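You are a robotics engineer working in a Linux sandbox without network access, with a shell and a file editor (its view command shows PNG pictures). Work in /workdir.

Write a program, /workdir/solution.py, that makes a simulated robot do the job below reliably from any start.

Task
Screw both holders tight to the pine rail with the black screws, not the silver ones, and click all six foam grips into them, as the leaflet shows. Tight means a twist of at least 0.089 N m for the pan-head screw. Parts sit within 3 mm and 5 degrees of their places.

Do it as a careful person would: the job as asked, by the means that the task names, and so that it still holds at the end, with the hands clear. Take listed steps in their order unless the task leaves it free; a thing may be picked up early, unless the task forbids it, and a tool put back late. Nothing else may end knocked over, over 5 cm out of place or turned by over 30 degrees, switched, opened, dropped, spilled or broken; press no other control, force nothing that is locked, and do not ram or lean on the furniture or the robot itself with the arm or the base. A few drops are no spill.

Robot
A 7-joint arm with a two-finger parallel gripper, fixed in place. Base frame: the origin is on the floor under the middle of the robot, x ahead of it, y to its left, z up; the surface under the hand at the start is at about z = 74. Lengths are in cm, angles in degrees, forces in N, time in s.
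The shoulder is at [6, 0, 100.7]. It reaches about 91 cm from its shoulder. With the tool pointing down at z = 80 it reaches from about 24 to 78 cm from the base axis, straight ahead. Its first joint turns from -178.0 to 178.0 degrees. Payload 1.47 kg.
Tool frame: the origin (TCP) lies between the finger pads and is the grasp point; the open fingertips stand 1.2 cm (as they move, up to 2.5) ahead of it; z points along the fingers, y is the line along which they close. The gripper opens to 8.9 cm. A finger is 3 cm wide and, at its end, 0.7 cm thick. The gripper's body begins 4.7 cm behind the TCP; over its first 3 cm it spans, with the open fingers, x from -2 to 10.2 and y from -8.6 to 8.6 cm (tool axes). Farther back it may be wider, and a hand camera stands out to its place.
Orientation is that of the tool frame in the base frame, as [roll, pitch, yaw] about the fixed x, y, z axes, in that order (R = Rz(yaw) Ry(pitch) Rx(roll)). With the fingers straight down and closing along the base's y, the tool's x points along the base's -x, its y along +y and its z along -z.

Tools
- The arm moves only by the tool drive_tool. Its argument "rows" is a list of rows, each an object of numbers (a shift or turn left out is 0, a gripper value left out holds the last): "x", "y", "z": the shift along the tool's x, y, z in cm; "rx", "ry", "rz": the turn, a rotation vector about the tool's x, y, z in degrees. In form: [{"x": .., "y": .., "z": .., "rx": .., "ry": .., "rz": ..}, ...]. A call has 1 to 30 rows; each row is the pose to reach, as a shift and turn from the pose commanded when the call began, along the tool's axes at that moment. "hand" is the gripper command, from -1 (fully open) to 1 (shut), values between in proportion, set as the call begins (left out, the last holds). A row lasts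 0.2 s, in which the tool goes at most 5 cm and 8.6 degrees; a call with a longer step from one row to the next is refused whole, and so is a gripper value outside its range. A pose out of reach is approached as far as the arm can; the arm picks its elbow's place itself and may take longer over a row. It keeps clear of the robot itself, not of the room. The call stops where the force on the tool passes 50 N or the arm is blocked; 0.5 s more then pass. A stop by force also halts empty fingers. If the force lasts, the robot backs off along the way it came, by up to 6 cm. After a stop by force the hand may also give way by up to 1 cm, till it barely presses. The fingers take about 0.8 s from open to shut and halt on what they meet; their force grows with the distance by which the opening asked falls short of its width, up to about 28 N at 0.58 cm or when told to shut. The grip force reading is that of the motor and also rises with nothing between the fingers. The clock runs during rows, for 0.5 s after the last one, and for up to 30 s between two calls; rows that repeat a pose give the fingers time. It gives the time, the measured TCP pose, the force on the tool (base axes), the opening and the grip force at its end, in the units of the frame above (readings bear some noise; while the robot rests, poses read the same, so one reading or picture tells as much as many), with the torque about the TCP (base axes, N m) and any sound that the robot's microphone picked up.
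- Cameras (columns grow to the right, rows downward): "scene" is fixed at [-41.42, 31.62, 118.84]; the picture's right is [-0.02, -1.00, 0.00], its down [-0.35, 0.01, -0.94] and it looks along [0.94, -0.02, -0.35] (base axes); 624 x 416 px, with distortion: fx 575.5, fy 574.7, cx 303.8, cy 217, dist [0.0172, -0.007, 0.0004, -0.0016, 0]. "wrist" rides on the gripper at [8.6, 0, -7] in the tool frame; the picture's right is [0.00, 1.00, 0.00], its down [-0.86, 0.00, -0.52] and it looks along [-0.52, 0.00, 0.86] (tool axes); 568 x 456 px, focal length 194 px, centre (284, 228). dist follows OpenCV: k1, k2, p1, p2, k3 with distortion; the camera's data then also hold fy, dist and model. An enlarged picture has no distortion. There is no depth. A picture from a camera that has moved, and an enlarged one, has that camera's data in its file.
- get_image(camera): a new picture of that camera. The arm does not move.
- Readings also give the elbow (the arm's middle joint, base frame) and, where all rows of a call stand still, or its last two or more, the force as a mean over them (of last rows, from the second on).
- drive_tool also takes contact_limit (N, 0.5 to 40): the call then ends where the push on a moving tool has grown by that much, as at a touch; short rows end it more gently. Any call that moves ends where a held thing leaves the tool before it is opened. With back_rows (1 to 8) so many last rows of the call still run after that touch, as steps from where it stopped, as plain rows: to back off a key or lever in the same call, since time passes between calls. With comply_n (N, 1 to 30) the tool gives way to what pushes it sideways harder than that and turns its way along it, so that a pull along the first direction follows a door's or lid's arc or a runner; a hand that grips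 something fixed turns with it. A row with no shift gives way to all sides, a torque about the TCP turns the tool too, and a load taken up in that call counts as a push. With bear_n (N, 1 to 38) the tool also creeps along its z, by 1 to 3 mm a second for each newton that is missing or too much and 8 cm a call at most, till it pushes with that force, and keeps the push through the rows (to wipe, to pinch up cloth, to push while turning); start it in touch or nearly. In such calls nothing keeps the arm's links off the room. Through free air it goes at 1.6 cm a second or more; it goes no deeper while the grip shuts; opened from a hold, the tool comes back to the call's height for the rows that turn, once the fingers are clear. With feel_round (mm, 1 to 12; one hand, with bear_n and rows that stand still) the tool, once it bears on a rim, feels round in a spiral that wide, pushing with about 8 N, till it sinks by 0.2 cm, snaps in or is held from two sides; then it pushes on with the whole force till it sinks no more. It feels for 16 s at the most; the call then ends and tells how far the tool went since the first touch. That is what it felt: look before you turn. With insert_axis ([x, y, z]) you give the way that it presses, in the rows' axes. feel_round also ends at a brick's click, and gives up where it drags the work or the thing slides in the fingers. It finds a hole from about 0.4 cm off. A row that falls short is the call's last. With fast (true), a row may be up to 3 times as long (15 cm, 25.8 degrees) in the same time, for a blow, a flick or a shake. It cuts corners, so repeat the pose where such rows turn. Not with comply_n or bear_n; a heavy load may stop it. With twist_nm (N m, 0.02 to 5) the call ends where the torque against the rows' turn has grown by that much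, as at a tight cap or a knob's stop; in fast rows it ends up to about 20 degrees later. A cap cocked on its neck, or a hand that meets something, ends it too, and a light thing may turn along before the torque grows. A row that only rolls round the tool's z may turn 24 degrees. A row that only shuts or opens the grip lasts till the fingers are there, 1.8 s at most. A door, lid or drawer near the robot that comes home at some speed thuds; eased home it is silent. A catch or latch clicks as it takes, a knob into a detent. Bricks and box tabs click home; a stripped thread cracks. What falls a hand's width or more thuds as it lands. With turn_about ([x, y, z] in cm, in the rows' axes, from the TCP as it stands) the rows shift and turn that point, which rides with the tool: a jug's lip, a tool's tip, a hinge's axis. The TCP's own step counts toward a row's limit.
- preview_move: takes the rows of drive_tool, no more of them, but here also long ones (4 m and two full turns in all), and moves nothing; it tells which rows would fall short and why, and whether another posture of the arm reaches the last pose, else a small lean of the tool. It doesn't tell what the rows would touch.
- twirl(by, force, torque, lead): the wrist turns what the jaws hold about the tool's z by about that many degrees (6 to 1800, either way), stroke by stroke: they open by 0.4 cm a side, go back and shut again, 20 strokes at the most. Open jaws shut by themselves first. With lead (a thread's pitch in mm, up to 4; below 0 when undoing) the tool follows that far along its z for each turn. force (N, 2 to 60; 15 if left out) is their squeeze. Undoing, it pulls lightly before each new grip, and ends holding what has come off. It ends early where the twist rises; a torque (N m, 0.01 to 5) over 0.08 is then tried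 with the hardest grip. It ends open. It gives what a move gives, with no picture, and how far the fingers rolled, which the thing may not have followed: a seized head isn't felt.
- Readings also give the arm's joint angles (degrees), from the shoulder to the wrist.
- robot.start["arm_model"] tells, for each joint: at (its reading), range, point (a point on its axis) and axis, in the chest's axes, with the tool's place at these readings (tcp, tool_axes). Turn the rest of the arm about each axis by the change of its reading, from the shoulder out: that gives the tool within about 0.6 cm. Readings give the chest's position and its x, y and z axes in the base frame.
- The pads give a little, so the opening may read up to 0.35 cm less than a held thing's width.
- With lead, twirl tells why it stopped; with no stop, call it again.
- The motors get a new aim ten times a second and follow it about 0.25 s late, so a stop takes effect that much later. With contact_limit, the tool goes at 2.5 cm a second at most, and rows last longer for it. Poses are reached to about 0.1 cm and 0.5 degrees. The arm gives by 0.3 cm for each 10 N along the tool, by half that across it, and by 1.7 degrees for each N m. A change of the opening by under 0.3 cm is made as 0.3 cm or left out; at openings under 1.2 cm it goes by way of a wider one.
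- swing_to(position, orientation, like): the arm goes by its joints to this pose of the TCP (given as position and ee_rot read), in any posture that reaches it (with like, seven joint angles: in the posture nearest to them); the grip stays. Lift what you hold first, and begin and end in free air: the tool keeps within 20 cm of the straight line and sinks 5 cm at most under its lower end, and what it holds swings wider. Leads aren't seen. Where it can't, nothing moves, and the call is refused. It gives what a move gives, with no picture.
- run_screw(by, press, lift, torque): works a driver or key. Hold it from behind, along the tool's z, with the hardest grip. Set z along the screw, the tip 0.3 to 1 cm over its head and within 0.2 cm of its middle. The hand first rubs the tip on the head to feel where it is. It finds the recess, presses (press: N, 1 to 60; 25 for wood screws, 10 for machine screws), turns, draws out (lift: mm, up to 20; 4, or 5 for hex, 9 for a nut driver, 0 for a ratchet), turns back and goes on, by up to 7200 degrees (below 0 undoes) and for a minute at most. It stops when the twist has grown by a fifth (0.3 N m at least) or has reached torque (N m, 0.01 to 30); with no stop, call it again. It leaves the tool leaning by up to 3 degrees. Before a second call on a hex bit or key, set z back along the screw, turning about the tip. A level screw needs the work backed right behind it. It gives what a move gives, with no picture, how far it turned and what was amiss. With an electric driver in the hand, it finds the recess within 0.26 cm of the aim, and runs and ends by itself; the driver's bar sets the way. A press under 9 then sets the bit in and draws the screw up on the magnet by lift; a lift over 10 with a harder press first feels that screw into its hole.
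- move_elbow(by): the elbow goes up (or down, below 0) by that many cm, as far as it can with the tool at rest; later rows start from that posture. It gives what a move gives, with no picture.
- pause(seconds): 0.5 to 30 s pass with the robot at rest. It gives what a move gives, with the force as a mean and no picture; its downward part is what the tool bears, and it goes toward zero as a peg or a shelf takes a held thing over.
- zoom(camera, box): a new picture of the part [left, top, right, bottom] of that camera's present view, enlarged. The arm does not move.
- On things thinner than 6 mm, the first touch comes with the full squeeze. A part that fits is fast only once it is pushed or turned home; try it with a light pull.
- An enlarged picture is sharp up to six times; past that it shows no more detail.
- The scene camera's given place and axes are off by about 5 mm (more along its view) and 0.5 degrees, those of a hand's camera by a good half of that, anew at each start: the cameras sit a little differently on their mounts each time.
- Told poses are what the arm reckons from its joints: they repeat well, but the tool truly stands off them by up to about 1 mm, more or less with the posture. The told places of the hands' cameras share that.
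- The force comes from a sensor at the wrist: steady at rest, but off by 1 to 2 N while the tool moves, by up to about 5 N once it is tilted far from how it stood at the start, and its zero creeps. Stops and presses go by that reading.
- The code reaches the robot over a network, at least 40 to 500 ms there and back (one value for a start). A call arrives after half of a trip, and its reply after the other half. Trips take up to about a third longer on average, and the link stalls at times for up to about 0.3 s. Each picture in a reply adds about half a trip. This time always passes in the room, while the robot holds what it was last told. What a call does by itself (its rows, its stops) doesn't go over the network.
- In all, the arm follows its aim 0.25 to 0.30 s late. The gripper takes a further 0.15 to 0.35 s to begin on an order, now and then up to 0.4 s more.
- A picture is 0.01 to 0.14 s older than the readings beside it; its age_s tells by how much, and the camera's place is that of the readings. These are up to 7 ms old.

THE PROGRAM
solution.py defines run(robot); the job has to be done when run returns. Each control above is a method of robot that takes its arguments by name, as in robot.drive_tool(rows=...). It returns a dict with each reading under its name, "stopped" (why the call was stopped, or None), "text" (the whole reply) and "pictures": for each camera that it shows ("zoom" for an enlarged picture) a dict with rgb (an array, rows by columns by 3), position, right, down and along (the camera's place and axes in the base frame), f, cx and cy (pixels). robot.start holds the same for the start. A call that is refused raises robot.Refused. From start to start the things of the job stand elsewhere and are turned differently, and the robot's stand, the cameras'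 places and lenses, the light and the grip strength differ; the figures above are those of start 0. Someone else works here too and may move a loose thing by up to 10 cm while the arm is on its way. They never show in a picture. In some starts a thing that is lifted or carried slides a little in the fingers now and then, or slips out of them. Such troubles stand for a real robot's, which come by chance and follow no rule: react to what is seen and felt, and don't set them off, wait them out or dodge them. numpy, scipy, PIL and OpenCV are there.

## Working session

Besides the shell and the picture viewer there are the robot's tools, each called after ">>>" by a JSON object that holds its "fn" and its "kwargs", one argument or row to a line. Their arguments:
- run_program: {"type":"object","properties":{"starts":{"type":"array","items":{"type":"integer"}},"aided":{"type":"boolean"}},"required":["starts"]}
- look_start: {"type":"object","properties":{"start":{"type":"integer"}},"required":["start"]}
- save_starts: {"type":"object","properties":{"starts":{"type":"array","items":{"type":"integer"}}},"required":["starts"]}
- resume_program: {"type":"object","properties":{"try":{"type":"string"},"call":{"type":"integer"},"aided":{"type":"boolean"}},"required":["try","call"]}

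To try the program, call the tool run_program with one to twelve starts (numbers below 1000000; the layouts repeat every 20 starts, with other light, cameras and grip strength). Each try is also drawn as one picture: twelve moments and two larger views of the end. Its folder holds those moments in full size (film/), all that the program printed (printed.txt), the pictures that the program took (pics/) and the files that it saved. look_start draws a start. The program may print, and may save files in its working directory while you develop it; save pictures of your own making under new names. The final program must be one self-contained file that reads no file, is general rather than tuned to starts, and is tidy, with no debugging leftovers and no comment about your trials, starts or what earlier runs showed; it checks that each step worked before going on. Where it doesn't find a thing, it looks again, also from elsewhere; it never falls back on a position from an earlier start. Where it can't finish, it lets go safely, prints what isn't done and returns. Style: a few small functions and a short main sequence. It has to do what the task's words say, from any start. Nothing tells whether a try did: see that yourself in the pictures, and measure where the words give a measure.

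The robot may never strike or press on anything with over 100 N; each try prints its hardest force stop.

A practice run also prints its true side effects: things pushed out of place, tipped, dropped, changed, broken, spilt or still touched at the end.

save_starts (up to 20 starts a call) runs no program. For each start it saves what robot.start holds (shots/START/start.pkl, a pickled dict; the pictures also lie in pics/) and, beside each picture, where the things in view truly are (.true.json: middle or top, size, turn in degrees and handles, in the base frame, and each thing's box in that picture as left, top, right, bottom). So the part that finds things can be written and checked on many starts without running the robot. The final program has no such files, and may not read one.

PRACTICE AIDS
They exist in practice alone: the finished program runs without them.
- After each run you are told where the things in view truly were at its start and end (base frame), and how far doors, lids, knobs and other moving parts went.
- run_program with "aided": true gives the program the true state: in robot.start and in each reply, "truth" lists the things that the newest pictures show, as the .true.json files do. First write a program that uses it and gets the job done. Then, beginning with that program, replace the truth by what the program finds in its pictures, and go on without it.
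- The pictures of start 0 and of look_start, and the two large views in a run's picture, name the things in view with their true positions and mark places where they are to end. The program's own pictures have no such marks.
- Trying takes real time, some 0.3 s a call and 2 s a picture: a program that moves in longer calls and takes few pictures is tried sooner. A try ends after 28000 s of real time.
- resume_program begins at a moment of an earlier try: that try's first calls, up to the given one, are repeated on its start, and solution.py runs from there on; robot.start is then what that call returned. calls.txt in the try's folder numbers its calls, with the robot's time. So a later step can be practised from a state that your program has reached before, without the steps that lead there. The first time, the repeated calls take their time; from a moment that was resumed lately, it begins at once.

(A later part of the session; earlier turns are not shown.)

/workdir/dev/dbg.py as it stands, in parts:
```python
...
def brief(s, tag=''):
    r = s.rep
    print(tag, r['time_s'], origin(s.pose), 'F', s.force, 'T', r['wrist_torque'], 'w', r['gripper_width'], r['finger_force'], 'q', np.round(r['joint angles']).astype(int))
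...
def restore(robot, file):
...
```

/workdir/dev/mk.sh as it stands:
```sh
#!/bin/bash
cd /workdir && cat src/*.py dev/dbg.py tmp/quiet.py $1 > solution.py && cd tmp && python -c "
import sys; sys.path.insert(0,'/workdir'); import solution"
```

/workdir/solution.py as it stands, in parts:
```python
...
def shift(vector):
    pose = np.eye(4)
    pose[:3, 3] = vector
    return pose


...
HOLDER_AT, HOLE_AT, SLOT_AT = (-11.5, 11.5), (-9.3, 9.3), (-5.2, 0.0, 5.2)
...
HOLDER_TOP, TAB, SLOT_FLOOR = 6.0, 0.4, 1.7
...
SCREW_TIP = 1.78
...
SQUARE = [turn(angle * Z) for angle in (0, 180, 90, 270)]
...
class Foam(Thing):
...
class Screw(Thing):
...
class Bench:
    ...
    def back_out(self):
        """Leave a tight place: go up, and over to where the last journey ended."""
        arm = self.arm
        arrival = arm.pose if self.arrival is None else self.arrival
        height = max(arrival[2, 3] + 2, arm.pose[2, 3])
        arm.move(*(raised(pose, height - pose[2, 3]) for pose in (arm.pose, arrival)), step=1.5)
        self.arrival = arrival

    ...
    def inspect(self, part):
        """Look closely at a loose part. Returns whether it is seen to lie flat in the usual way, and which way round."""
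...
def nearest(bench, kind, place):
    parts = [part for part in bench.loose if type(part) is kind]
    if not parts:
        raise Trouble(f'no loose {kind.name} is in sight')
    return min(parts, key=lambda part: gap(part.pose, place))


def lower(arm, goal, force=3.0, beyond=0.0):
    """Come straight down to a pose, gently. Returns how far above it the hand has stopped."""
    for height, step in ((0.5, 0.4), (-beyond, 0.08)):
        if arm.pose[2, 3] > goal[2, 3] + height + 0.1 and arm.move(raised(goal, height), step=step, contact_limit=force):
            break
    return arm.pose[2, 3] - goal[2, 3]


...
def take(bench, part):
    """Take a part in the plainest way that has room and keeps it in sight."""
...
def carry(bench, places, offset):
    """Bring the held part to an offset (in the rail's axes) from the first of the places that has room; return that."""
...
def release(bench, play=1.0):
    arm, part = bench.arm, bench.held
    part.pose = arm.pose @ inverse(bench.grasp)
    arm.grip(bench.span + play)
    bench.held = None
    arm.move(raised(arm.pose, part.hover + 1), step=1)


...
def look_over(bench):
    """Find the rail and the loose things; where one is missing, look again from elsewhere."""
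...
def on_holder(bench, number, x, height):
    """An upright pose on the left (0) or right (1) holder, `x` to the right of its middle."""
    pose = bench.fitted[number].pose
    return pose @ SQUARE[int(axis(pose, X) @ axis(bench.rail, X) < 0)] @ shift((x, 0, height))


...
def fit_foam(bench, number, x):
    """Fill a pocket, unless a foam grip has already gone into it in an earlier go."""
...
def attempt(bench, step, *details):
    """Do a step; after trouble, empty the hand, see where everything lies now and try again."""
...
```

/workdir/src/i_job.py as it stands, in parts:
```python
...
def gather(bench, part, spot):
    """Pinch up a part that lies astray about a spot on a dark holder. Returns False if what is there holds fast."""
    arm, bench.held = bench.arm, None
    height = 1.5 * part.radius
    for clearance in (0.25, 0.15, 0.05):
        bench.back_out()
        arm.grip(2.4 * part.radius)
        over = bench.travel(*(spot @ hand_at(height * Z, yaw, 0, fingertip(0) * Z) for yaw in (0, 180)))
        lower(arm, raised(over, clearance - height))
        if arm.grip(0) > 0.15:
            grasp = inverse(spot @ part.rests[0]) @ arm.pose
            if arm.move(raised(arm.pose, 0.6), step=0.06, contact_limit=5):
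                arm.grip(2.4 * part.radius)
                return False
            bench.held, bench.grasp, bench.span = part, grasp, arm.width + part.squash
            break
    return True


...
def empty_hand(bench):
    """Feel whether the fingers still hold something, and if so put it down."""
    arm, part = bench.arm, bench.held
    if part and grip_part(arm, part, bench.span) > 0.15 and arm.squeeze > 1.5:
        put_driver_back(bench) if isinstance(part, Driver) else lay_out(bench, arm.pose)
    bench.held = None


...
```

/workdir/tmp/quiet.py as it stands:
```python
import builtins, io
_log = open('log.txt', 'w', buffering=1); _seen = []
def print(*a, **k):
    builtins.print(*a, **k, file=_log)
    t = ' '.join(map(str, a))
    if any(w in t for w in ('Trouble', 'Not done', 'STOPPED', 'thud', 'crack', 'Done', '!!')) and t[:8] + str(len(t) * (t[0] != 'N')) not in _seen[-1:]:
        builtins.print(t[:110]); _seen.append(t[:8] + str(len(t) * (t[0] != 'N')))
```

>>> {"fn": "resume_program", "kwargs": {
  "try": "075_start102",
  "call": 363,
  "aided": true
}}

```text
start 102: the program ran to its end; ended at 1194 s after 235 calls; force stops 0; side effects: none; picture: runs/087_start102/film.png
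truly, at the start (base frame, cm): three-slot holder middle [19.1, 37.3, 77.0], turned -141.0 degrees; three-slot holder middle [54.2, -6.0, 77.0], turned 148.0 degrees; foam grip middle [36.4, 57.6, 75.3], turned 141.0 degrees; foam grip middle [14.8, 73.1, 75.3], turned -152.0 degrees; foam grip middle [21.0, 55.1, 75.3], turned -117.0 degrees; foam grip middle [28.9, 58.7, 75.3], turned 142.0 degrees; foam grip middle [5.3, 52.5, 75.3], turned 41.0 degrees; foam grip middle [12.4, 61.5, 75.3], turned 0.0 degrees; pan-head screw middle [78.2, -5.1, 74.3], turned -161.0 degrees; pan-head screw middle [52.8, 10.9, 74.3], turned -112.0 degrees; pan-head screw middle [69.8, 9.5, 74.3], turned -173.0 degrees; pan-head screw middle [72.0, 5.4, 74.4], turned 115.0 degrees; rack top rail middle [49.0, 31.6, 75.9], turned -45.0 degrees; boxed screw middle [12.7, 44.9, 74.7], turned -147.0 degrees; boxed screw middle [10.8, 43.0, 74.7], turned 85.0 degrees; screw carton middle [10.1, 45.0, 74.8], turned -41.0 degrees
truly, at the end (base frame, cm): three-slot holder middle [40.7, 39.7, 80.5], turned 135.0 degrees; three-slot holder middle [57.0, 23.5, 80.5], turned 135.0 degrees; pan-head screw middle [63.6, 16.9, 77.4], turned -102.0 degrees; pan-head screw middle [47.3, 33.1, 78.5], turned -47.0 degrees; pan-head screw middle [50.4, 30.0, 78.5], turned 138.0 degrees; way bar (green end pushed in: it drives in; red: o middle [80.2, 11.3, 84.9], slid to 0.5 (shut -0.5, open 0.5); electric cross screwdriver middle [80.3, 11.8, 89.9], turned -24.0 degrees; electric cross screwdriver shaft middle [80.5, 11.6, 79.5], turned to -2243.5 degrees (shut 0.0, open 360.0); tool block middle [80.5, 11.6, 77.5], turned -25.0 degrees; screw block middle [62.1, -2.7, 75.1], turned -45.0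 degrees; rack top rail middle [48.9, 31.6, 75.9], turned -45.0 degrees; leaflet middle [68.4, 51.2, 87.3], turned -50.0 degrees
truly, parts that move: electric cross screwdriver shaft turns from 0 (shut) to 360 (open) degrees: 0 at the start, -2243.6 to 0 on the way, -2243.5 at the end; way bar (green end pushed in: it drives in; red: o slides from -5 (shut) to 5 (open) mm: 5 at the start, 5 to 5 on the way, 5 at the end
  head0001 [0.28 0.02] 0.12
  tip0022 [0.04 0.02] 0.68
  head0025 [-0.24 -0.08] 0.12
  tip0030 [0.04 0.04] 0.68
  socket [-0.02 -0.04  0.  ] 0.64
  home 0 [-0.04 -0.05] -0.16
Trouble a screw is not tight
   T pan-head [20.44  0.04  5.1 ] -71.0 30
survey 106 leafle 0,18; screwd 36,8; holder ; foam g -53,5 -47,-5 -36,-3 -33,5 -45,-16 -27,9; screw 22,-14;
  travel off 133 0.08 [106.  55. -67. 142. -42.  19. 134.] [ 44.  23.  -5. 137. -86.  59. 157.]
  home 0 [ 0.05 -0.06] 0.08
  head0151 [-0.06  0.14] 0.32
  tip0172 [ 0.08 -0.02] 0.7
  head0175 [0.06 0.12] 0.37
  touch -0.01 [-0.    0.01 -0.01]
    184 heard: click
  press -1.33 [-0.98 -0.95  9.83] 0.3
  tip0195 [0.   0.06] 0.68
  socket [ 0.02 -0.08  0.  ] 0.64
  home 0 [0.06 0.08] -0.2
    223 STOPPED stopped in row 3: the held thing left the tool; the commanded pose is now the measured one
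gather False
 1191.8 [63.79 16.63 80.63] F [-0.1  -0.5   0.55] T [0.11, -0.05, 0.0] w 5.33 0.1 q [22 36 -8 95  6 49 57]
```

```bash
cd /workdir && cat > tmp/t2.py <<'E'
QUIET = ['hole', 'scores', 'notch', 'fit', 'ease', 'lowered', 'take']
def run(robot):
    b = restore(robot, '/workdir/tmp/075_start115.pkl'); a = b.arm
    b.loose = [p for p in b.loose if not isinstance(p, Screw)]
    for n in (0, 1):
        for x in HOLE_AT: b.fitted.append(Screw(on_holder(b, n, x, SCREW_TIP)))
    b.fitted.append(Foam(on_holder(b, 0, -5.2, SLOT_FLOOR + 2.1))); b.tried.add((0, 0.0))
    b.back_out(); look_over(b)
    fit_foam(b, 0, 0.0)
    fit_foam(b, 0, 5.2)
    b.tried.add((1, -5.2))
    f = drop_foam
    def bad(bench, number, x):
        part = nearest(b, Foam, b.rail); b.inspect(part); take(b, part); a.heard = ''
        place = carry(b, [on_holder(b, number, x, HOLDER_TOP) @ h @ Foam.rests[0] @ q for h in SQUARE[:2] for q in SQUARE], 2 * Z)
        lower(a, place @ b.grasp); release(b); globals()['drop_foam'] = f
    globals()['drop_foam'] = bad
    QUIET.append('pressing')
    attempt(b, fit_foam, 1, -5.2)
E
cat src/*.py dev/dbg.py tmp/t2.py > solution.py
```

```text
(no output)
```

>>> {"fn": "resume_program", "kwargs": {
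  "try": "075_start115",
  "call": 654,
  "aided": true
}}

```text
start 115: the program ran to its end; ended at 2209 s after 845 calls; force stops 0; side effects: hr grip5 is still touched; picture: runs/088_start115/film.png
truly, at the start (base frame, cm): three-slot holder middle [36.9, 33.7, 77.0], turned 117.0 degrees; three-slot holder middle [50.8, 13.6, 77.0], turned -53.0 degrees; foam grip middle [26.7, 53.8, 75.3], turned 101.0 degrees; foam grip middle [16.3, 50.0, 75.3], turned -160.0 degrees; foam grip middle [51.7, 59.7, 75.3], turned 142.0 degrees; foam grip middle [35.0, 21.7, 75.3], turned 151.0 degrees; foam grip middle [39.7, 56.5, 75.3], turned 87.0 degrees; foam grip middle [58.1, 45.9, 75.3], turned 72.0 degrees; pan-head screw middle [58.7, -1.6, 74.3], turned 117.0 degrees; pan-head screw middle [63.8, -9.6, 74.3], turned -124.0 degrees; boxed screw middle [18.5, 42.0, 74.7], turned -102.0 degrees; boxed screw middle [20.2, 43.7, 74.7], turned -88.0 degrees; screw carton middle [20.7, 41.5, 74.8], turned -41.0 degrees; boxed screw middle [21.4, 39.4, 74.7], turned 85.0 degrees; boxed screw middle [23.3, 41.4, 74.7], turned -147.0 degrees; folded teal t-shirt middle [2.5, 70.0, 77.1], turned -44.0 degrees
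truly, at the end (base frame, cm): three-slot holder middle [51.5, 36.1, 80.5], turned 135.0 degrees; three-slot holder middle [67.6, 19.9, 80.5], turned -45.0 degrees; foam grip middle [26.7, 53.8, 75.3], turned 101.0 degrees; foam grip middle [16.3, 50.0, 75.3], turned -160.0 degrees; foam grip middle [55.1, 32.5, 81.2], turned 136.0 degrees; foam grip middle [51.5, 36.1, 81.2], turned 136.0 degrees; foam grip middle [63.9, 23.7, 85.4], turned 80.0 degrees; foam grip middle [47.8, 39.8, 81.2], turned 135.0 degrees; pan-head screw middle [44.9, 42.7, 77.4], turned 23.0 degrees; pan-head screw middle [61.1, 26.4, 77.4], turned 127.0 degrees; rack top rail middle [59.6, 28.0, 75.9], turned -45.0 degrees; leaflet middle [83.1, 43.5, 87.3], turned -44.0 degrees; electric cross screwdriver middle [79.8, -0.7, 89.9], turned -31.0 degrees; way bar (green end pushed in: it drives in; red: o middle [79.6, -1.2, 84.8], slid to 0.5 (shut -0.5, open 0.5); electric cross screwdriver shaft middle [80.0, -0.9, 79.5], turned to -28366.8 degrees (shut 0.0, open 360.0); tool block middle [80.0, -0.9, 77.5], turned -31.0 degrees
truly, parts that move: way bar (green end pushed in: it drives in; red: o slides from -5 (shut) to 5 (open) mm: 5 at the start, 5 to 5 on the way, 5 at the end; electric cross screwdriver shaft turns from 0 (shut) to 360 (open) degrees: 0 at the start, -28366.8 to 0 on the way, -28366.8 at the end
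] tilt 90 yaw 81
Trouble: a foam grip has not clicked.
survey 447 leafle 6,18; screwd 34,-6; holder ; foam g -46,-15 -41,-5 35,-11; screw ;
  top 2.71
  foam err [ 0.49 -0.03 -3.54] tilt 90 yaw 80
  top 2.72
  foam err [ 0.56 -0.1  -3.54] tilt 90 yaw 80
  top 2.72
  foam err [ 0.56 -0.1  -3.54] tilt 90 yaw 80
  top 2.71
  foam err [ 0.56 -0.1  -3.54] tilt 90 yaw 80
Trouble: a foam grip has not clicked.
survey 510 leafle 6,18; screwd 35,-6; holder ; foam g -46,-15 -41,-5 36,-11; screw ;
  top 2.7
  foam err [ 0.56  0.05 -3.54] tilt 90 yaw 81
  top 2.68
  foam err [ 0.49 -0.03 -3.54] tilt 90 yaw 79
  top 2.7
  foam err [ 0.49 -0.03 -3.54] tilt 90 yaw 79
  top 2.7
  foam err [ 0.56  0.05 -3.54] tilt 90 yaw 79
Trouble: a foam grip has not clicked.
survey 572 leafle 6,18; screwd 35,-6; holder ; foam g -46,-15 -41,-5 36,-11; screw ;
  top 2.7
  foam err [ 0.49 -0.03 -3.54] tilt 90 yaw 80
  top 2.69
  foam err [ 0.49 -0.03 -3.54] tilt 90 yaw 80
  top 2.69
  foam err [ 0.49 -0.17 -3.54] tilt 90 yaw 80
  top 2.69
  foam err [ 0.49 -0.17 -3.54] tilt 90 yaw 80
Trouble: a foam grip has not clicked.
survey 632 leafle 6,18; screwd 35,-6; holder ; foam g -46,-15 -41,-5 36,-11; screw ;
  top 2.7
  foam err [ 0.49 -0.17 -3.54] tilt 90 yaw 79
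  top 2.69
  foam err [ 0.49 -0.17 -3.54] tilt 90 yaw 80
  top 2.7
  foam err [ 0.49 -0.17 -3.54] tilt 90 yaw 80
  top 2.7
  foam err [ 0.41 -0.24 -3.54] tilt 90 yaw 79
Trouble: a foam grip has not clicked.
survey 694 leafle 6,18; screwd 35,-6; holder ; foam g -46,-15 -41,-5 35,-11; screw ;
  top 2.7
  foam err [ 0.41  0.05 -3.54] tilt 90 yaw 79
  top 2.7
  foam err [ 0.41 -0.1  -3.54] tilt 90 yaw 79
  top 2.7
  foam err [ 0.34 -0.03 -3.54] tilt 90 yaw 79
  top 2.71
  foam err [ 0.41 -0.1  -3.54] tilt 90 yaw 79
Trouble: a foam grip has not clicked.
survey 754 leafle 6,18; screwd 34,-6; holder ; foam g -46,-15 -41,-5 35,-11; screw ;
  top 2.71
  foam err [ 0.34 -0.03 -3.54] tilt 90 yaw 79
  top 2.69
  foam err [ 0.27 -0.1  -3.54] tilt 90 yaw 79
  top 2.69
  foam err [ 0.27 -0.1  -3.54] tilt 90 yaw 79
  top 2.73
  foam err [ 0.27 -0.1  -3.54] tilt 90 yaw 79
Trouble: a foam grip has not clicked.
survey 819 leafle 6,18; screwd 34,-6; holder ; foam g -46,-15 -41,-5 35,-11; screw ;
  top 2.7
  foam err [ 0.2  -0.03 -3.54] tilt 90 yaw 77
  top 2.69
  foam err [ 0.2  -0.03 -3.54] tilt 90 yaw 77
  top 2.7
  foam err [ 0.2  -0.03 -3.54] tilt 90 yaw 79
  top 2.69
  foam err [ 0.2  -0.03 -3.54] tilt 90 yaw 79
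Trouble: a foam grip has not clicked.
```

```bash
cd /workdir && head -42 runs/088_start115/printed.txt | cut -c1-120; grep -n -A8 " h-0.9" runs/088_start115/trace.txt | head -12 | cut -c1-160
```

```text
survey 39 leafle 6,18; screwd 35,-6; holder ; foam g -34,6 -46,-15 -41,-5 -28,17 36,-11; screw ;
  top -0.03
  pressing 0 0.0 [-0.04 -0.11  0.57] [0.08 0.08 0.01]
  pressing 1 -0.03 [-1.74 -1.66  5.12] [ 0.04  0.11 -0.02]
    47 heard: snap
  pressing 2 -0.15 [-0.72 -1.06  7.46] [-0.01  0.17 -0.02]
  foam err [-0.13  0.06  0.06] tilt 0 yaw 1
  home 0 [ 0.05 -0.01] -0.24
  entry [ 0.05 -0.01 -0.24] 2.33 7.7
  top -0.06
  pressing 0 0.0 [-0.05 -0.35  0.72] [0.11 0.1  0.  ]
  pressing 1 -0.02 [-1.72 -1.32  4.95] [ 0.07  0.11 -0.02]
    101 heard: snap
  pressing 2 -0.11 [-1.7  -0.39  7.82] [ 0.05  0.19 -0.01]
  foam err [ 0.01 -0.03  0.06] tilt 0 yaw 1
  top -0.74
  foam err [12.58  0.05  0.06] tilt 0 yaw 1
  top 2.71
  foam err [ 0.06 -0.03 -3.54] tilt 90 yaw 79
  top 2.69
  foam err [ 0.06 -0.03 -3.54] tilt 90 yaw 79
  top 2.71
  foam err [ 0.06 -0.03 -3.54] tilt 90 yaw 78
  top 2.69
  foam err [ 0.06 -0.03 -3.54] tilt 90 yaw 79
Trouble: a foam grip has not clicked.
survey 191 leafle 6,18; screwd 35,-6; holder ; foam g -46,-15 -41,-5 35,-11; screw ;
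  top 2.71
  foam err [ 0.63 -0.31 -3.54] tilt 90 yaw 81
  top 2.7
  foam err [ 0.77 -0.31 -3.54] tilt 90 yaw 81
  top 2.7
  foam err [ 0.77 -0.31 -3.54] tilt 90 yaw 79
  top 2.69
  foam err [ 0.77 -0.31 -3.54] tilt 90 yaw 79
Trouble: a foam grip has not clicked.
survey 255 leafle 6,18; screwd 35,-6; holder ; foam g -46,-15 -41,-5 36,-11; screw ;
  top 2.7
  foam err [ 0.63 -0.03 -3.54] tilt 90 yaw 81
  top 2.7
  foam err [ 0.63 -0.03 -3.54] tilt 90 yaw 81
  top 2.7
117:148 drive 1294.7 n5 h-0.94 c p[64.04, 23.67, 91.86] F[0.4, -0.8, 0.1] w8.68 f0.2 
118-149 drive 1297.9 n13 h c p[63.97, 23.64, 91.46] F[0.5, -0.6, 0.2] w8.68 f0.0 
119-150 swing 1299.2 n0 h c p[64.01, 23.7, 91.5] F[0.4, -0.5, 0.0] w8.68 f0.0 
120-151 pause 1300.2 n0 h c p[64.02, 23.67, 91.46] F[0.7, -0.5, 0.1] w8.68 f0.2 
121-152 drive 1303.3 n12 h c3.0 p[64.05, 23.6, 86.79] F[0.4, -0.7, 0.2] w8.68 f0.1 
122-153 drive 1305.3 n7 h c3.0 p[64.03, 23.6, 86.36] F[0.6, -0.8, 0.2] w8.68 f0.1 
123-154 drive 1308.1 n5 h1.0 c p[64.0, 23.62, 86.41] F[0.7, -0.7, 1.5] w1.92 f28.2 
124-155 drive 1310.7 n10 h c5 p[64.01, 23.62, 86.93] F[0.4, -0.6, 0.2] w1.92 f27.7 
125-156 drive 1312.6 n6 h c p[64.02, 23.62, 93.51] F[0.2, -0.8, 0.0] w1.92 f28.2 
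--
160:209 drive 1375.8 n5 h-0.94 c p[64.04, 23.61, 91.85] F[0.3, -0.5, 0.2] w8.64 f0.1 
161-210 drive 1379.0 n13 h c p[64.03, 23.7, 91.43] F[0.2, -0.4, 0.0] w8.64 f0.0 
```

```bash
cd /workdir && sed -n 125,128p runs/088_start115/trace.txt | cut -c1-160
```

```text
156 drive 1312.6 n6 h c p[64.02, 23.62, 93.51] F[0.2, -0.8, 0.0] w1.92 f28.2 
157 drive 1314.2 n5 h0.567 c p[64.01, 23.64, 93.48] F[0.4, -0.6, 0.3] w1.92 f0.1 
158 drive 1317.3 n12 h c p[68.89, -5.9, 106.4] F[0.6, -0.5, -0.1] w1.92 f0.0 
159 drive 1318.3 n2 h c p[68.66, -5.87, 106.4] F[0.6, -0.3, -0.2] w1.92 f0.0 
```

```bash
cd /workdir && sed -i 's/arm.width + part.squash$/arm.width + part.squash \/ 2/' src/i_job.py && cat > tmp/t2.py <<'E'
QUIET = ['hole', 'scores', 'notch', 'fit', 'ease', 'lowered', 'take', 'pressing']
def run(robot):
    b = restore(robot, '/workdir/runs/088_start115/survey0191.pkl'); a = b.arm
    for k in range(2):
        try:
            b.back_out()
            if k: empty_hand(b); a.brief(); look_over(b)
            fit_foam(b, 1, -5.2); break
        except Trouble as e: print('Trouble', e); a.brief()
E
cat src/*.py dev/dbg.py tmp/t2.py > solution.py; head -3 runs/088_start115/calls.txt; grep -n "1294\.\|1293\." runs/088_start115/calls.txt
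```

```text
1 1.0 s drive_tool
2 3.6 s swing_to
3 4.7 s pause
804:804 1294.7 s drive_tool
```

>>> {"fn": "resume_program", "kwargs": {
  "try": "088_start115",
  "call": 803,
  "aided": true
}}

```text
start 115: the program ran to its end; ended at 1487 s after 119 calls; force stops 0; side effects: none; picture: runs/089_start115/film.png
truly, at the start (base frame, cm): three-slot holder middle [36.9, 33.7, 77.0], turned 117.0 degrees; three-slot holder middle [50.8, 13.6, 77.0], turned -53.0 degrees; foam grip middle [26.7, 53.8, 75.3], turned 101.0 degrees; foam grip middle [16.3, 50.0, 75.3], turned -160.0 degrees; foam grip middle [51.7, 59.7, 75.3], turned 142.0 degrees; foam grip middle [35.0, 21.7, 75.3], turned 151.0 degrees; foam grip middle [39.7, 56.5, 75.3], turned 87.0 degrees; foam grip middle [58.1, 45.9, 75.3], turned 72.0 degrees; pan-head screw middle [58.7, -1.6, 74.3], turned 117.0 degrees; pan-head screw middle [63.8, -9.6, 74.3], turned -124.0 degrees; boxed screw middle [18.5, 42.0, 74.7], turned -102.0 degrees; boxed screw middle [20.2, 43.7, 74.7], turned -88.0 degrees; screw carton middle [20.7, 41.5, 74.8], turned -41.0 degrees; boxed screw middle [21.4, 39.4, 74.7], turned 85.0 degrees; boxed screw middle [23.3, 41.4, 74.7], turned -147.0 degrees; folded teal t-shirt middle [2.5, 70.0, 77.1], turned -44.0 degrees
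truly, at the end (base frame, cm): three-slot holder middle [51.4, 36.2, 80.5], turned 135.0 degrees; three-slot holder middle [67.6, 20.0, 80.5], turned -45.0 degrees; foam grip middle [26.7, 53.8, 75.3], turned 101.0 degrees; foam grip middle [16.3, 50.0, 75.3], turned -160.0 degrees; foam grip middle [55.1, 32.5, 81.3], turned 135.0 degrees; foam grip middle [58.2, 44.8, 75.4], turned 1.0 degrees; foam grip middle [63.9, 23.6, 81.2], turned 136.0 degrees; foam grip middle [47.7, 39.8, 81.2], turned 135.0 degrees; pan-head screw middle [44.8, 42.8, 77.4], turned 23.0 degrees; pan-head screw middle [61.1, 26.5, 77.4], turned 127.0 degrees; pan-head screw middle [58.0, 29.6, 77.4], turned -88.0 degrees; rack top rail middle [59.5, 28.0, 75.9], turned -45.0 degrees; leaflet middle [83.1, 43.5, 87.3], turned -44.0 degrees; electric cross screwdriver middle [79.8, -0.7, 89.9], turned -31.0 degrees; way bar (green end pushed in: it drives in; red: o middle [79.6, -1.2, 84.8], slid to 0.5 (shut -0.5, open 0.5); electric cross screwdriver shaft middle [80.0, -0.9, 79.5], turned to -28366.8 degrees (shut 0.0, open 360.0)
truly, parts that move: way bar (green end pushed in: it drives in; red: o slides from -5 (shut) to 5 (open) mm: 5 at the start, 5 to 5 on the way, 5 at the end; electric cross screwdriver shaft turns from 0 (shut) to 360 (open) degrees: -28366.8 at the start, -28366.8 to -28366.8 on the way, -28366.8 at the end
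  top -0.71
  foam err [12.58  0.05 -0.04] tilt 0 yaw 0
  fit 15 foam g 2 0.0 [ 5.74 -0.03  0.02] [-0. -0. -0.] err [12.62  0.06 -2.24] tilt 0 yaw 0
  fit 15 foam g 2 0.35 [ 5.4   0.52 -0.47] [-129.   13.  -29.] err [12.13  0.62 -1.89] tilt 0 yaw 0
Trouble a foam grip is not where it was seen
 1323.7 [61.28 11.71 96.89] F [ 0.53 -0.45 -0.16] T [0.06, 0.04, 0.02] w 0.0 19.9 q [ 11  10   0 107   3  52 -12]
 1326.8 [61.22 11.61 98.88] F [ 0.6 -0.3 -0.2] T [0.04, 0.07, 0.01] w 0.0 20.5 q [ 11   9   0 105   3  55 -12]
survey 49 leafle 6,18; screwd 35,-6; holder ; foam g -46,-15 -34,6 -41,-5; screw ;
  top -0.7
  foam err [12.58  0.05 -0.04] tilt 0 yaw 0
  home 0 [ 0.01 -0.02] -0.19
  entry [ 0.01 -0.02 -0.19] 2.28 7.9
    115 heard: snap
  top -0.16
  foam err [-0.01  0.03  0.06] tilt 0 yaw 1
```

```bash
cd /workdir && cat > tmp/t2.py <<'E'
QUIET = ['hole', 'scores', 'notch', 'fit', 'ease', 'lowered', 'take', 'pressing', 'top']
def run(robot):
    b = restore(robot, '/workdir/runs/088_start115/survey0039.pkl'); a = b.arm
    b.back_out(); look_over(b)
    number, x = 1, -5.2
    b.tried.add((1, -5.2))
    part = nearest(b, Foam, b.rail @ shift(-30 * X)); b.inspect(part); take(b, part); a.heard = ''
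    place = carry(b, [on_holder(b, number, x, HOLDER_TOP) @ h @ Foam.rests[0] @ q for h in SQUARE[:2] for q in SQUARE], 2 * Z)
    lower(a, place @ b.grasp); release(b)
    for k in range(2):
        try:
            b.back_out()
            if k: empty_hand(b); a.brief(); look_over(b)
            fit_foam(b, 1, -5.2); break
        except Trouble as e: print('Trouble', e); a.brief()
E
cat src/*.py dev/dbg.py tmp/t2.py > solution.py
```

```text
(no output)
```

>>> {"fn": "resume_program", "kwargs": {
  "try": "075_start115",
  "call": 654,
  "aided": true
}}

```text
start 115: the program crashed; ended at 1064 s after 10 calls; force stops 0; side effects: none; picture: runs/090_start115/film.png
truly, at the start (base frame, cm): three-slot holder middle [36.9, 33.7, 77.0], turned 117.0 degrees; three-slot holder middle [50.8, 13.6, 77.0], turned -53.0 degrees; foam grip middle [26.7, 53.8, 75.3], turned 101.0 degrees; foam grip middle [16.3, 50.0, 75.3], turned -160.0 degrees; foam grip middle [51.7, 59.7, 75.3], turned 142.0 degrees; foam grip middle [35.0, 21.7, 75.3], turned 151.0 degrees; foam grip middle [39.7, 56.5, 75.3], turned 87.0 degrees; foam grip middle [58.1, 45.9, 75.3], turned 72.0 degrees; pan-head screw middle [58.7, -1.6, 74.3], turned 117.0 degrees; pan-head screw middle [63.8, -9.6, 74.3], turned -124.0 degrees; boxed screw middle [18.5, 42.0, 74.7], turned -102.0 degrees; boxed screw middle [20.2, 43.7, 74.7], turned -88.0 degrees; screw carton middle [20.7, 41.5, 74.8], turned -41.0 degrees; boxed screw middle [21.4, 39.4, 74.7], turned 85.0 degrees; boxed screw middle [23.3, 41.4, 74.7], turned -147.0 degrees; folded teal t-shirt middle [2.5, 70.0, 77.1], turned -44.0 degrees
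truly, at the end (base frame, cm): three-slot holder middle [51.5, 36.1, 80.5], turned 135.0 degrees; three-slot holder middle [67.6, 19.9, 80.5], turned -45.0 degrees; foam grip middle [26.7, 53.8, 75.3], turned 101.0 degrees; foam grip middle [16.3, 50.0, 75.3], turned -160.0 degrees; foam grip middle [51.7, 59.7, 75.3], turned 142.0 degrees; foam grip middle [57.4, 4.9, 76.1], turned 6.0 degrees; foam grip middle [39.7, 56.5, 75.3], turned 87.0 degrees; foam grip middle [47.8, 39.8, 81.2], turned 135.0 degrees; pan-head screw middle [44.9, 42.7, 77.4], turned 22.0 degrees; pan-head screw middle [74.3, 13.3, 77.4], turned -35.0 degrees; electric cross screwdriver middle [79.8, -0.7, 89.9], turned -31.0 degrees; way bar (green end pushed in: it drives in; red: o middle [79.6, -1.2, 84.8], slid to 0.5 (shut -0.5, open 0.5); electric cross screwdriver shaft middle [80.0, -0.9, 79.5], turned to -28366.8 degrees (shut 0.0, open 360.0); screw block middle [72.7, -6.2, 75.1], turned -45.0 degrees; rack top rail middle [59.6, 28.0, 75.9], turned -45.0 degrees; tool block middle [80.0, -0.9, 77.5], turned -31.0 degrees
truly, parts that move: way bar (green end pushed in: it drives in; red: o slides from -5 (shut) to 5 (open) mm: 5 at the start, 5 to 5 on the way, 5 at the end; electric cross screwdriver shaft turns from 0 (shut) to 360 (open) degrees: -28366.8 at the start, -28366.8 to -28366.8 on the way, -28366.8 at the end
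    8 heard: thud
    8 STOPPED stopped in row 7: the held thing left the tool; the commanded pose is now the measured one
Traceback (most recent call last):
  File "solution.py", line 1596, in run
    b.back_out(); look_over(b)
                  ~~~~~~~~~^^^
  File "solution.py", line 1073, in look_over
    bench.survey(aside)
    ~~~~~~~~~~~~^^^^^^^
  File "solution.py", line 843, in survey
    self.travel(*self.viewpoints(point, 41))
    ~~~~~~~~~~~^^^^^^^^^^^^^^^^^^^^^^^^^^^^^
  File "solution.py", line 763, in travel
    raise Trouble(stopped)
<run_path>.Trouble: stopped in row 7: the held thing left the tool; the commanded pose is now the measured one
```

>>> {"fn": "resume_program", "kwargs": {
  "try": "075_start115",
  "call": 660,
  "aided": true
}}

```text
start 115: the program ran to its end; ended at 1330 s after 178 calls; force stops 0; side effects: none; picture: runs/091_start115/film.png
truly, at the start (base frame, cm): three-slot holder middle [36.9, 33.7, 77.0], turned 117.0 degrees; three-slot holder middle [50.8, 13.6, 77.0], turned -53.0 degrees; foam grip middle [26.7, 53.8, 75.3], turned 101.0 degrees; foam grip middle [16.3, 50.0, 75.3], turned -160.0 degrees; foam grip middle [51.7, 59.7, 75.3], turned 142.0 degrees; foam grip middle [35.0, 21.7, 75.3], turned 151.0 degrees; foam grip middle [39.7, 56.5, 75.3], turned 87.0 degrees; foam grip middle [58.1, 45.9, 75.3], turned 72.0 degrees; pan-head screw middle [58.7, -1.6, 74.3], turned 117.0 degrees; pan-head screw middle [63.8, -9.6, 74.3], turned -124.0 degrees; boxed screw middle [18.5, 42.0, 74.7], turned -102.0 degrees; boxed screw middle [20.2, 43.7, 74.7], turned -88.0 degrees; screw carton middle [20.7, 41.5, 74.8], turned -41.0 degrees; boxed screw middle [21.4, 39.4, 74.7],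 turned 85.0 degrees; boxed screw middle [23.3, 41.4, 74.7], turned -147.0 degrees; folded teal t-shirt middle [2.5, 70.0, 77.1], turned -44.0 degrees
truly, at the end (base frame, cm): three-slot holder middle [51.5, 36.1, 80.5], turned 135.0 degrees; three-slot holder middle [67.6, 19.9, 80.5], turned -45.0 degrees; foam grip middle [26.7, 53.8, 75.3], turned 101.0 degrees; foam grip middle [16.3, 50.0, 75.3], turned -160.0 degrees; foam grip middle [51.7, 59.7, 75.3], turned 142.0 degrees; foam grip middle [49.4, 50.1, 76.2], turned 50.0 degrees; foam grip middle [64.0, 23.6, 81.2], turned 134.0 degrees; foam grip middle [47.8, 39.8, 81.2], turned 135.0 degrees; pan-head screw middle [44.9, 42.7, 77.4], turned 22.0 degrees; pan-head screw middle [61.1, 26.4, 77.4], turned 126.0 degrees; pan-head screw middle [58.0, 29.6, 77.4], turned -88.0 degrees; rack top rail middle [59.6, 28.0, 75.9], turned -45.0 degrees; leaflet middle [83.1, 43.5, 87.3], turned -44.0 degrees; electric cross screwdriver middle [79.8, -0.7, 89.9], turned -31.0 degrees; way bar (green end pushed in: it drives in; red: o middle [79.6, -1.2, 84.8], slid to 0.5 (shut -0.5, open 0.5); electric cross screwdriver shaft middle [80.0, -0.9, 79.5], turned to -28366.8 degrees (shut 0.0, open 360.0)
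truly, parts that move: way bar (green end pushed in: it drives in; red: o slides from -5 (shut) to 5 (open) mm: 5 at the start, 5 to 5 on the way, 5 at the end; electric cross screwdriver shaft turns from 0 (shut) to 360 (open) degrees: -28366.8 at the start, -28366.8 to -28366.8 on the way, -28366.8 at the end
survey 37 leafle 6,18; screwd 35,-6; holder ; foam g -34,6 -28,17 -46,-15 -41,-5 36,-11; screw ;
  foam err [ 0.06 -0.03 -3.54] tilt 90 yaw 78
  foam err [ 0.06 -0.03 -3.54] tilt 90 yaw 79
  foam err [ 0.06 -0.03 -3.54] tilt 90 yaw 79
  foam err [-0.01 -0.1  -3.54] tilt 90 yaw 78
Trouble a foam grip has not clicked
 1183.3 [64.   23.65 86.98] F [ 0.7 -0.6 -0.1] T [0.08, 0.09, 0.0] w 1.92 28.1 q [23 36 -1 84  0 61 67]
 1203.4 [55.29 12.57 81.41] F [ 0.6 -0.6  0.2] T [0.07, 0.09, 0.01] w 3.31 0.1 q [  -9   22   24  118  -12   43 -112]
survey 131 leafle 6,18; screwd 35,-6; holder ; foam g -46,-15 -41,-5 -28,17 8,-14 -22,9; screw ;
  foam err [-1.72 14.04  5.96] tilt 90 yaw 0
  home 0 [-0.03 -0.06] -0.19
  entry [ 0.05 -0.01 -0.15] 2.28 7.6
    174 heard: snap
  foam err [-0.01 -0.03  0.06] tilt 0 yaw -1
```

```bash
cd /workdir && dev/mk.sh && timeout 500 python dev/dry.py 0 2>&1 | tail -12
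```

```text
(no output)
```

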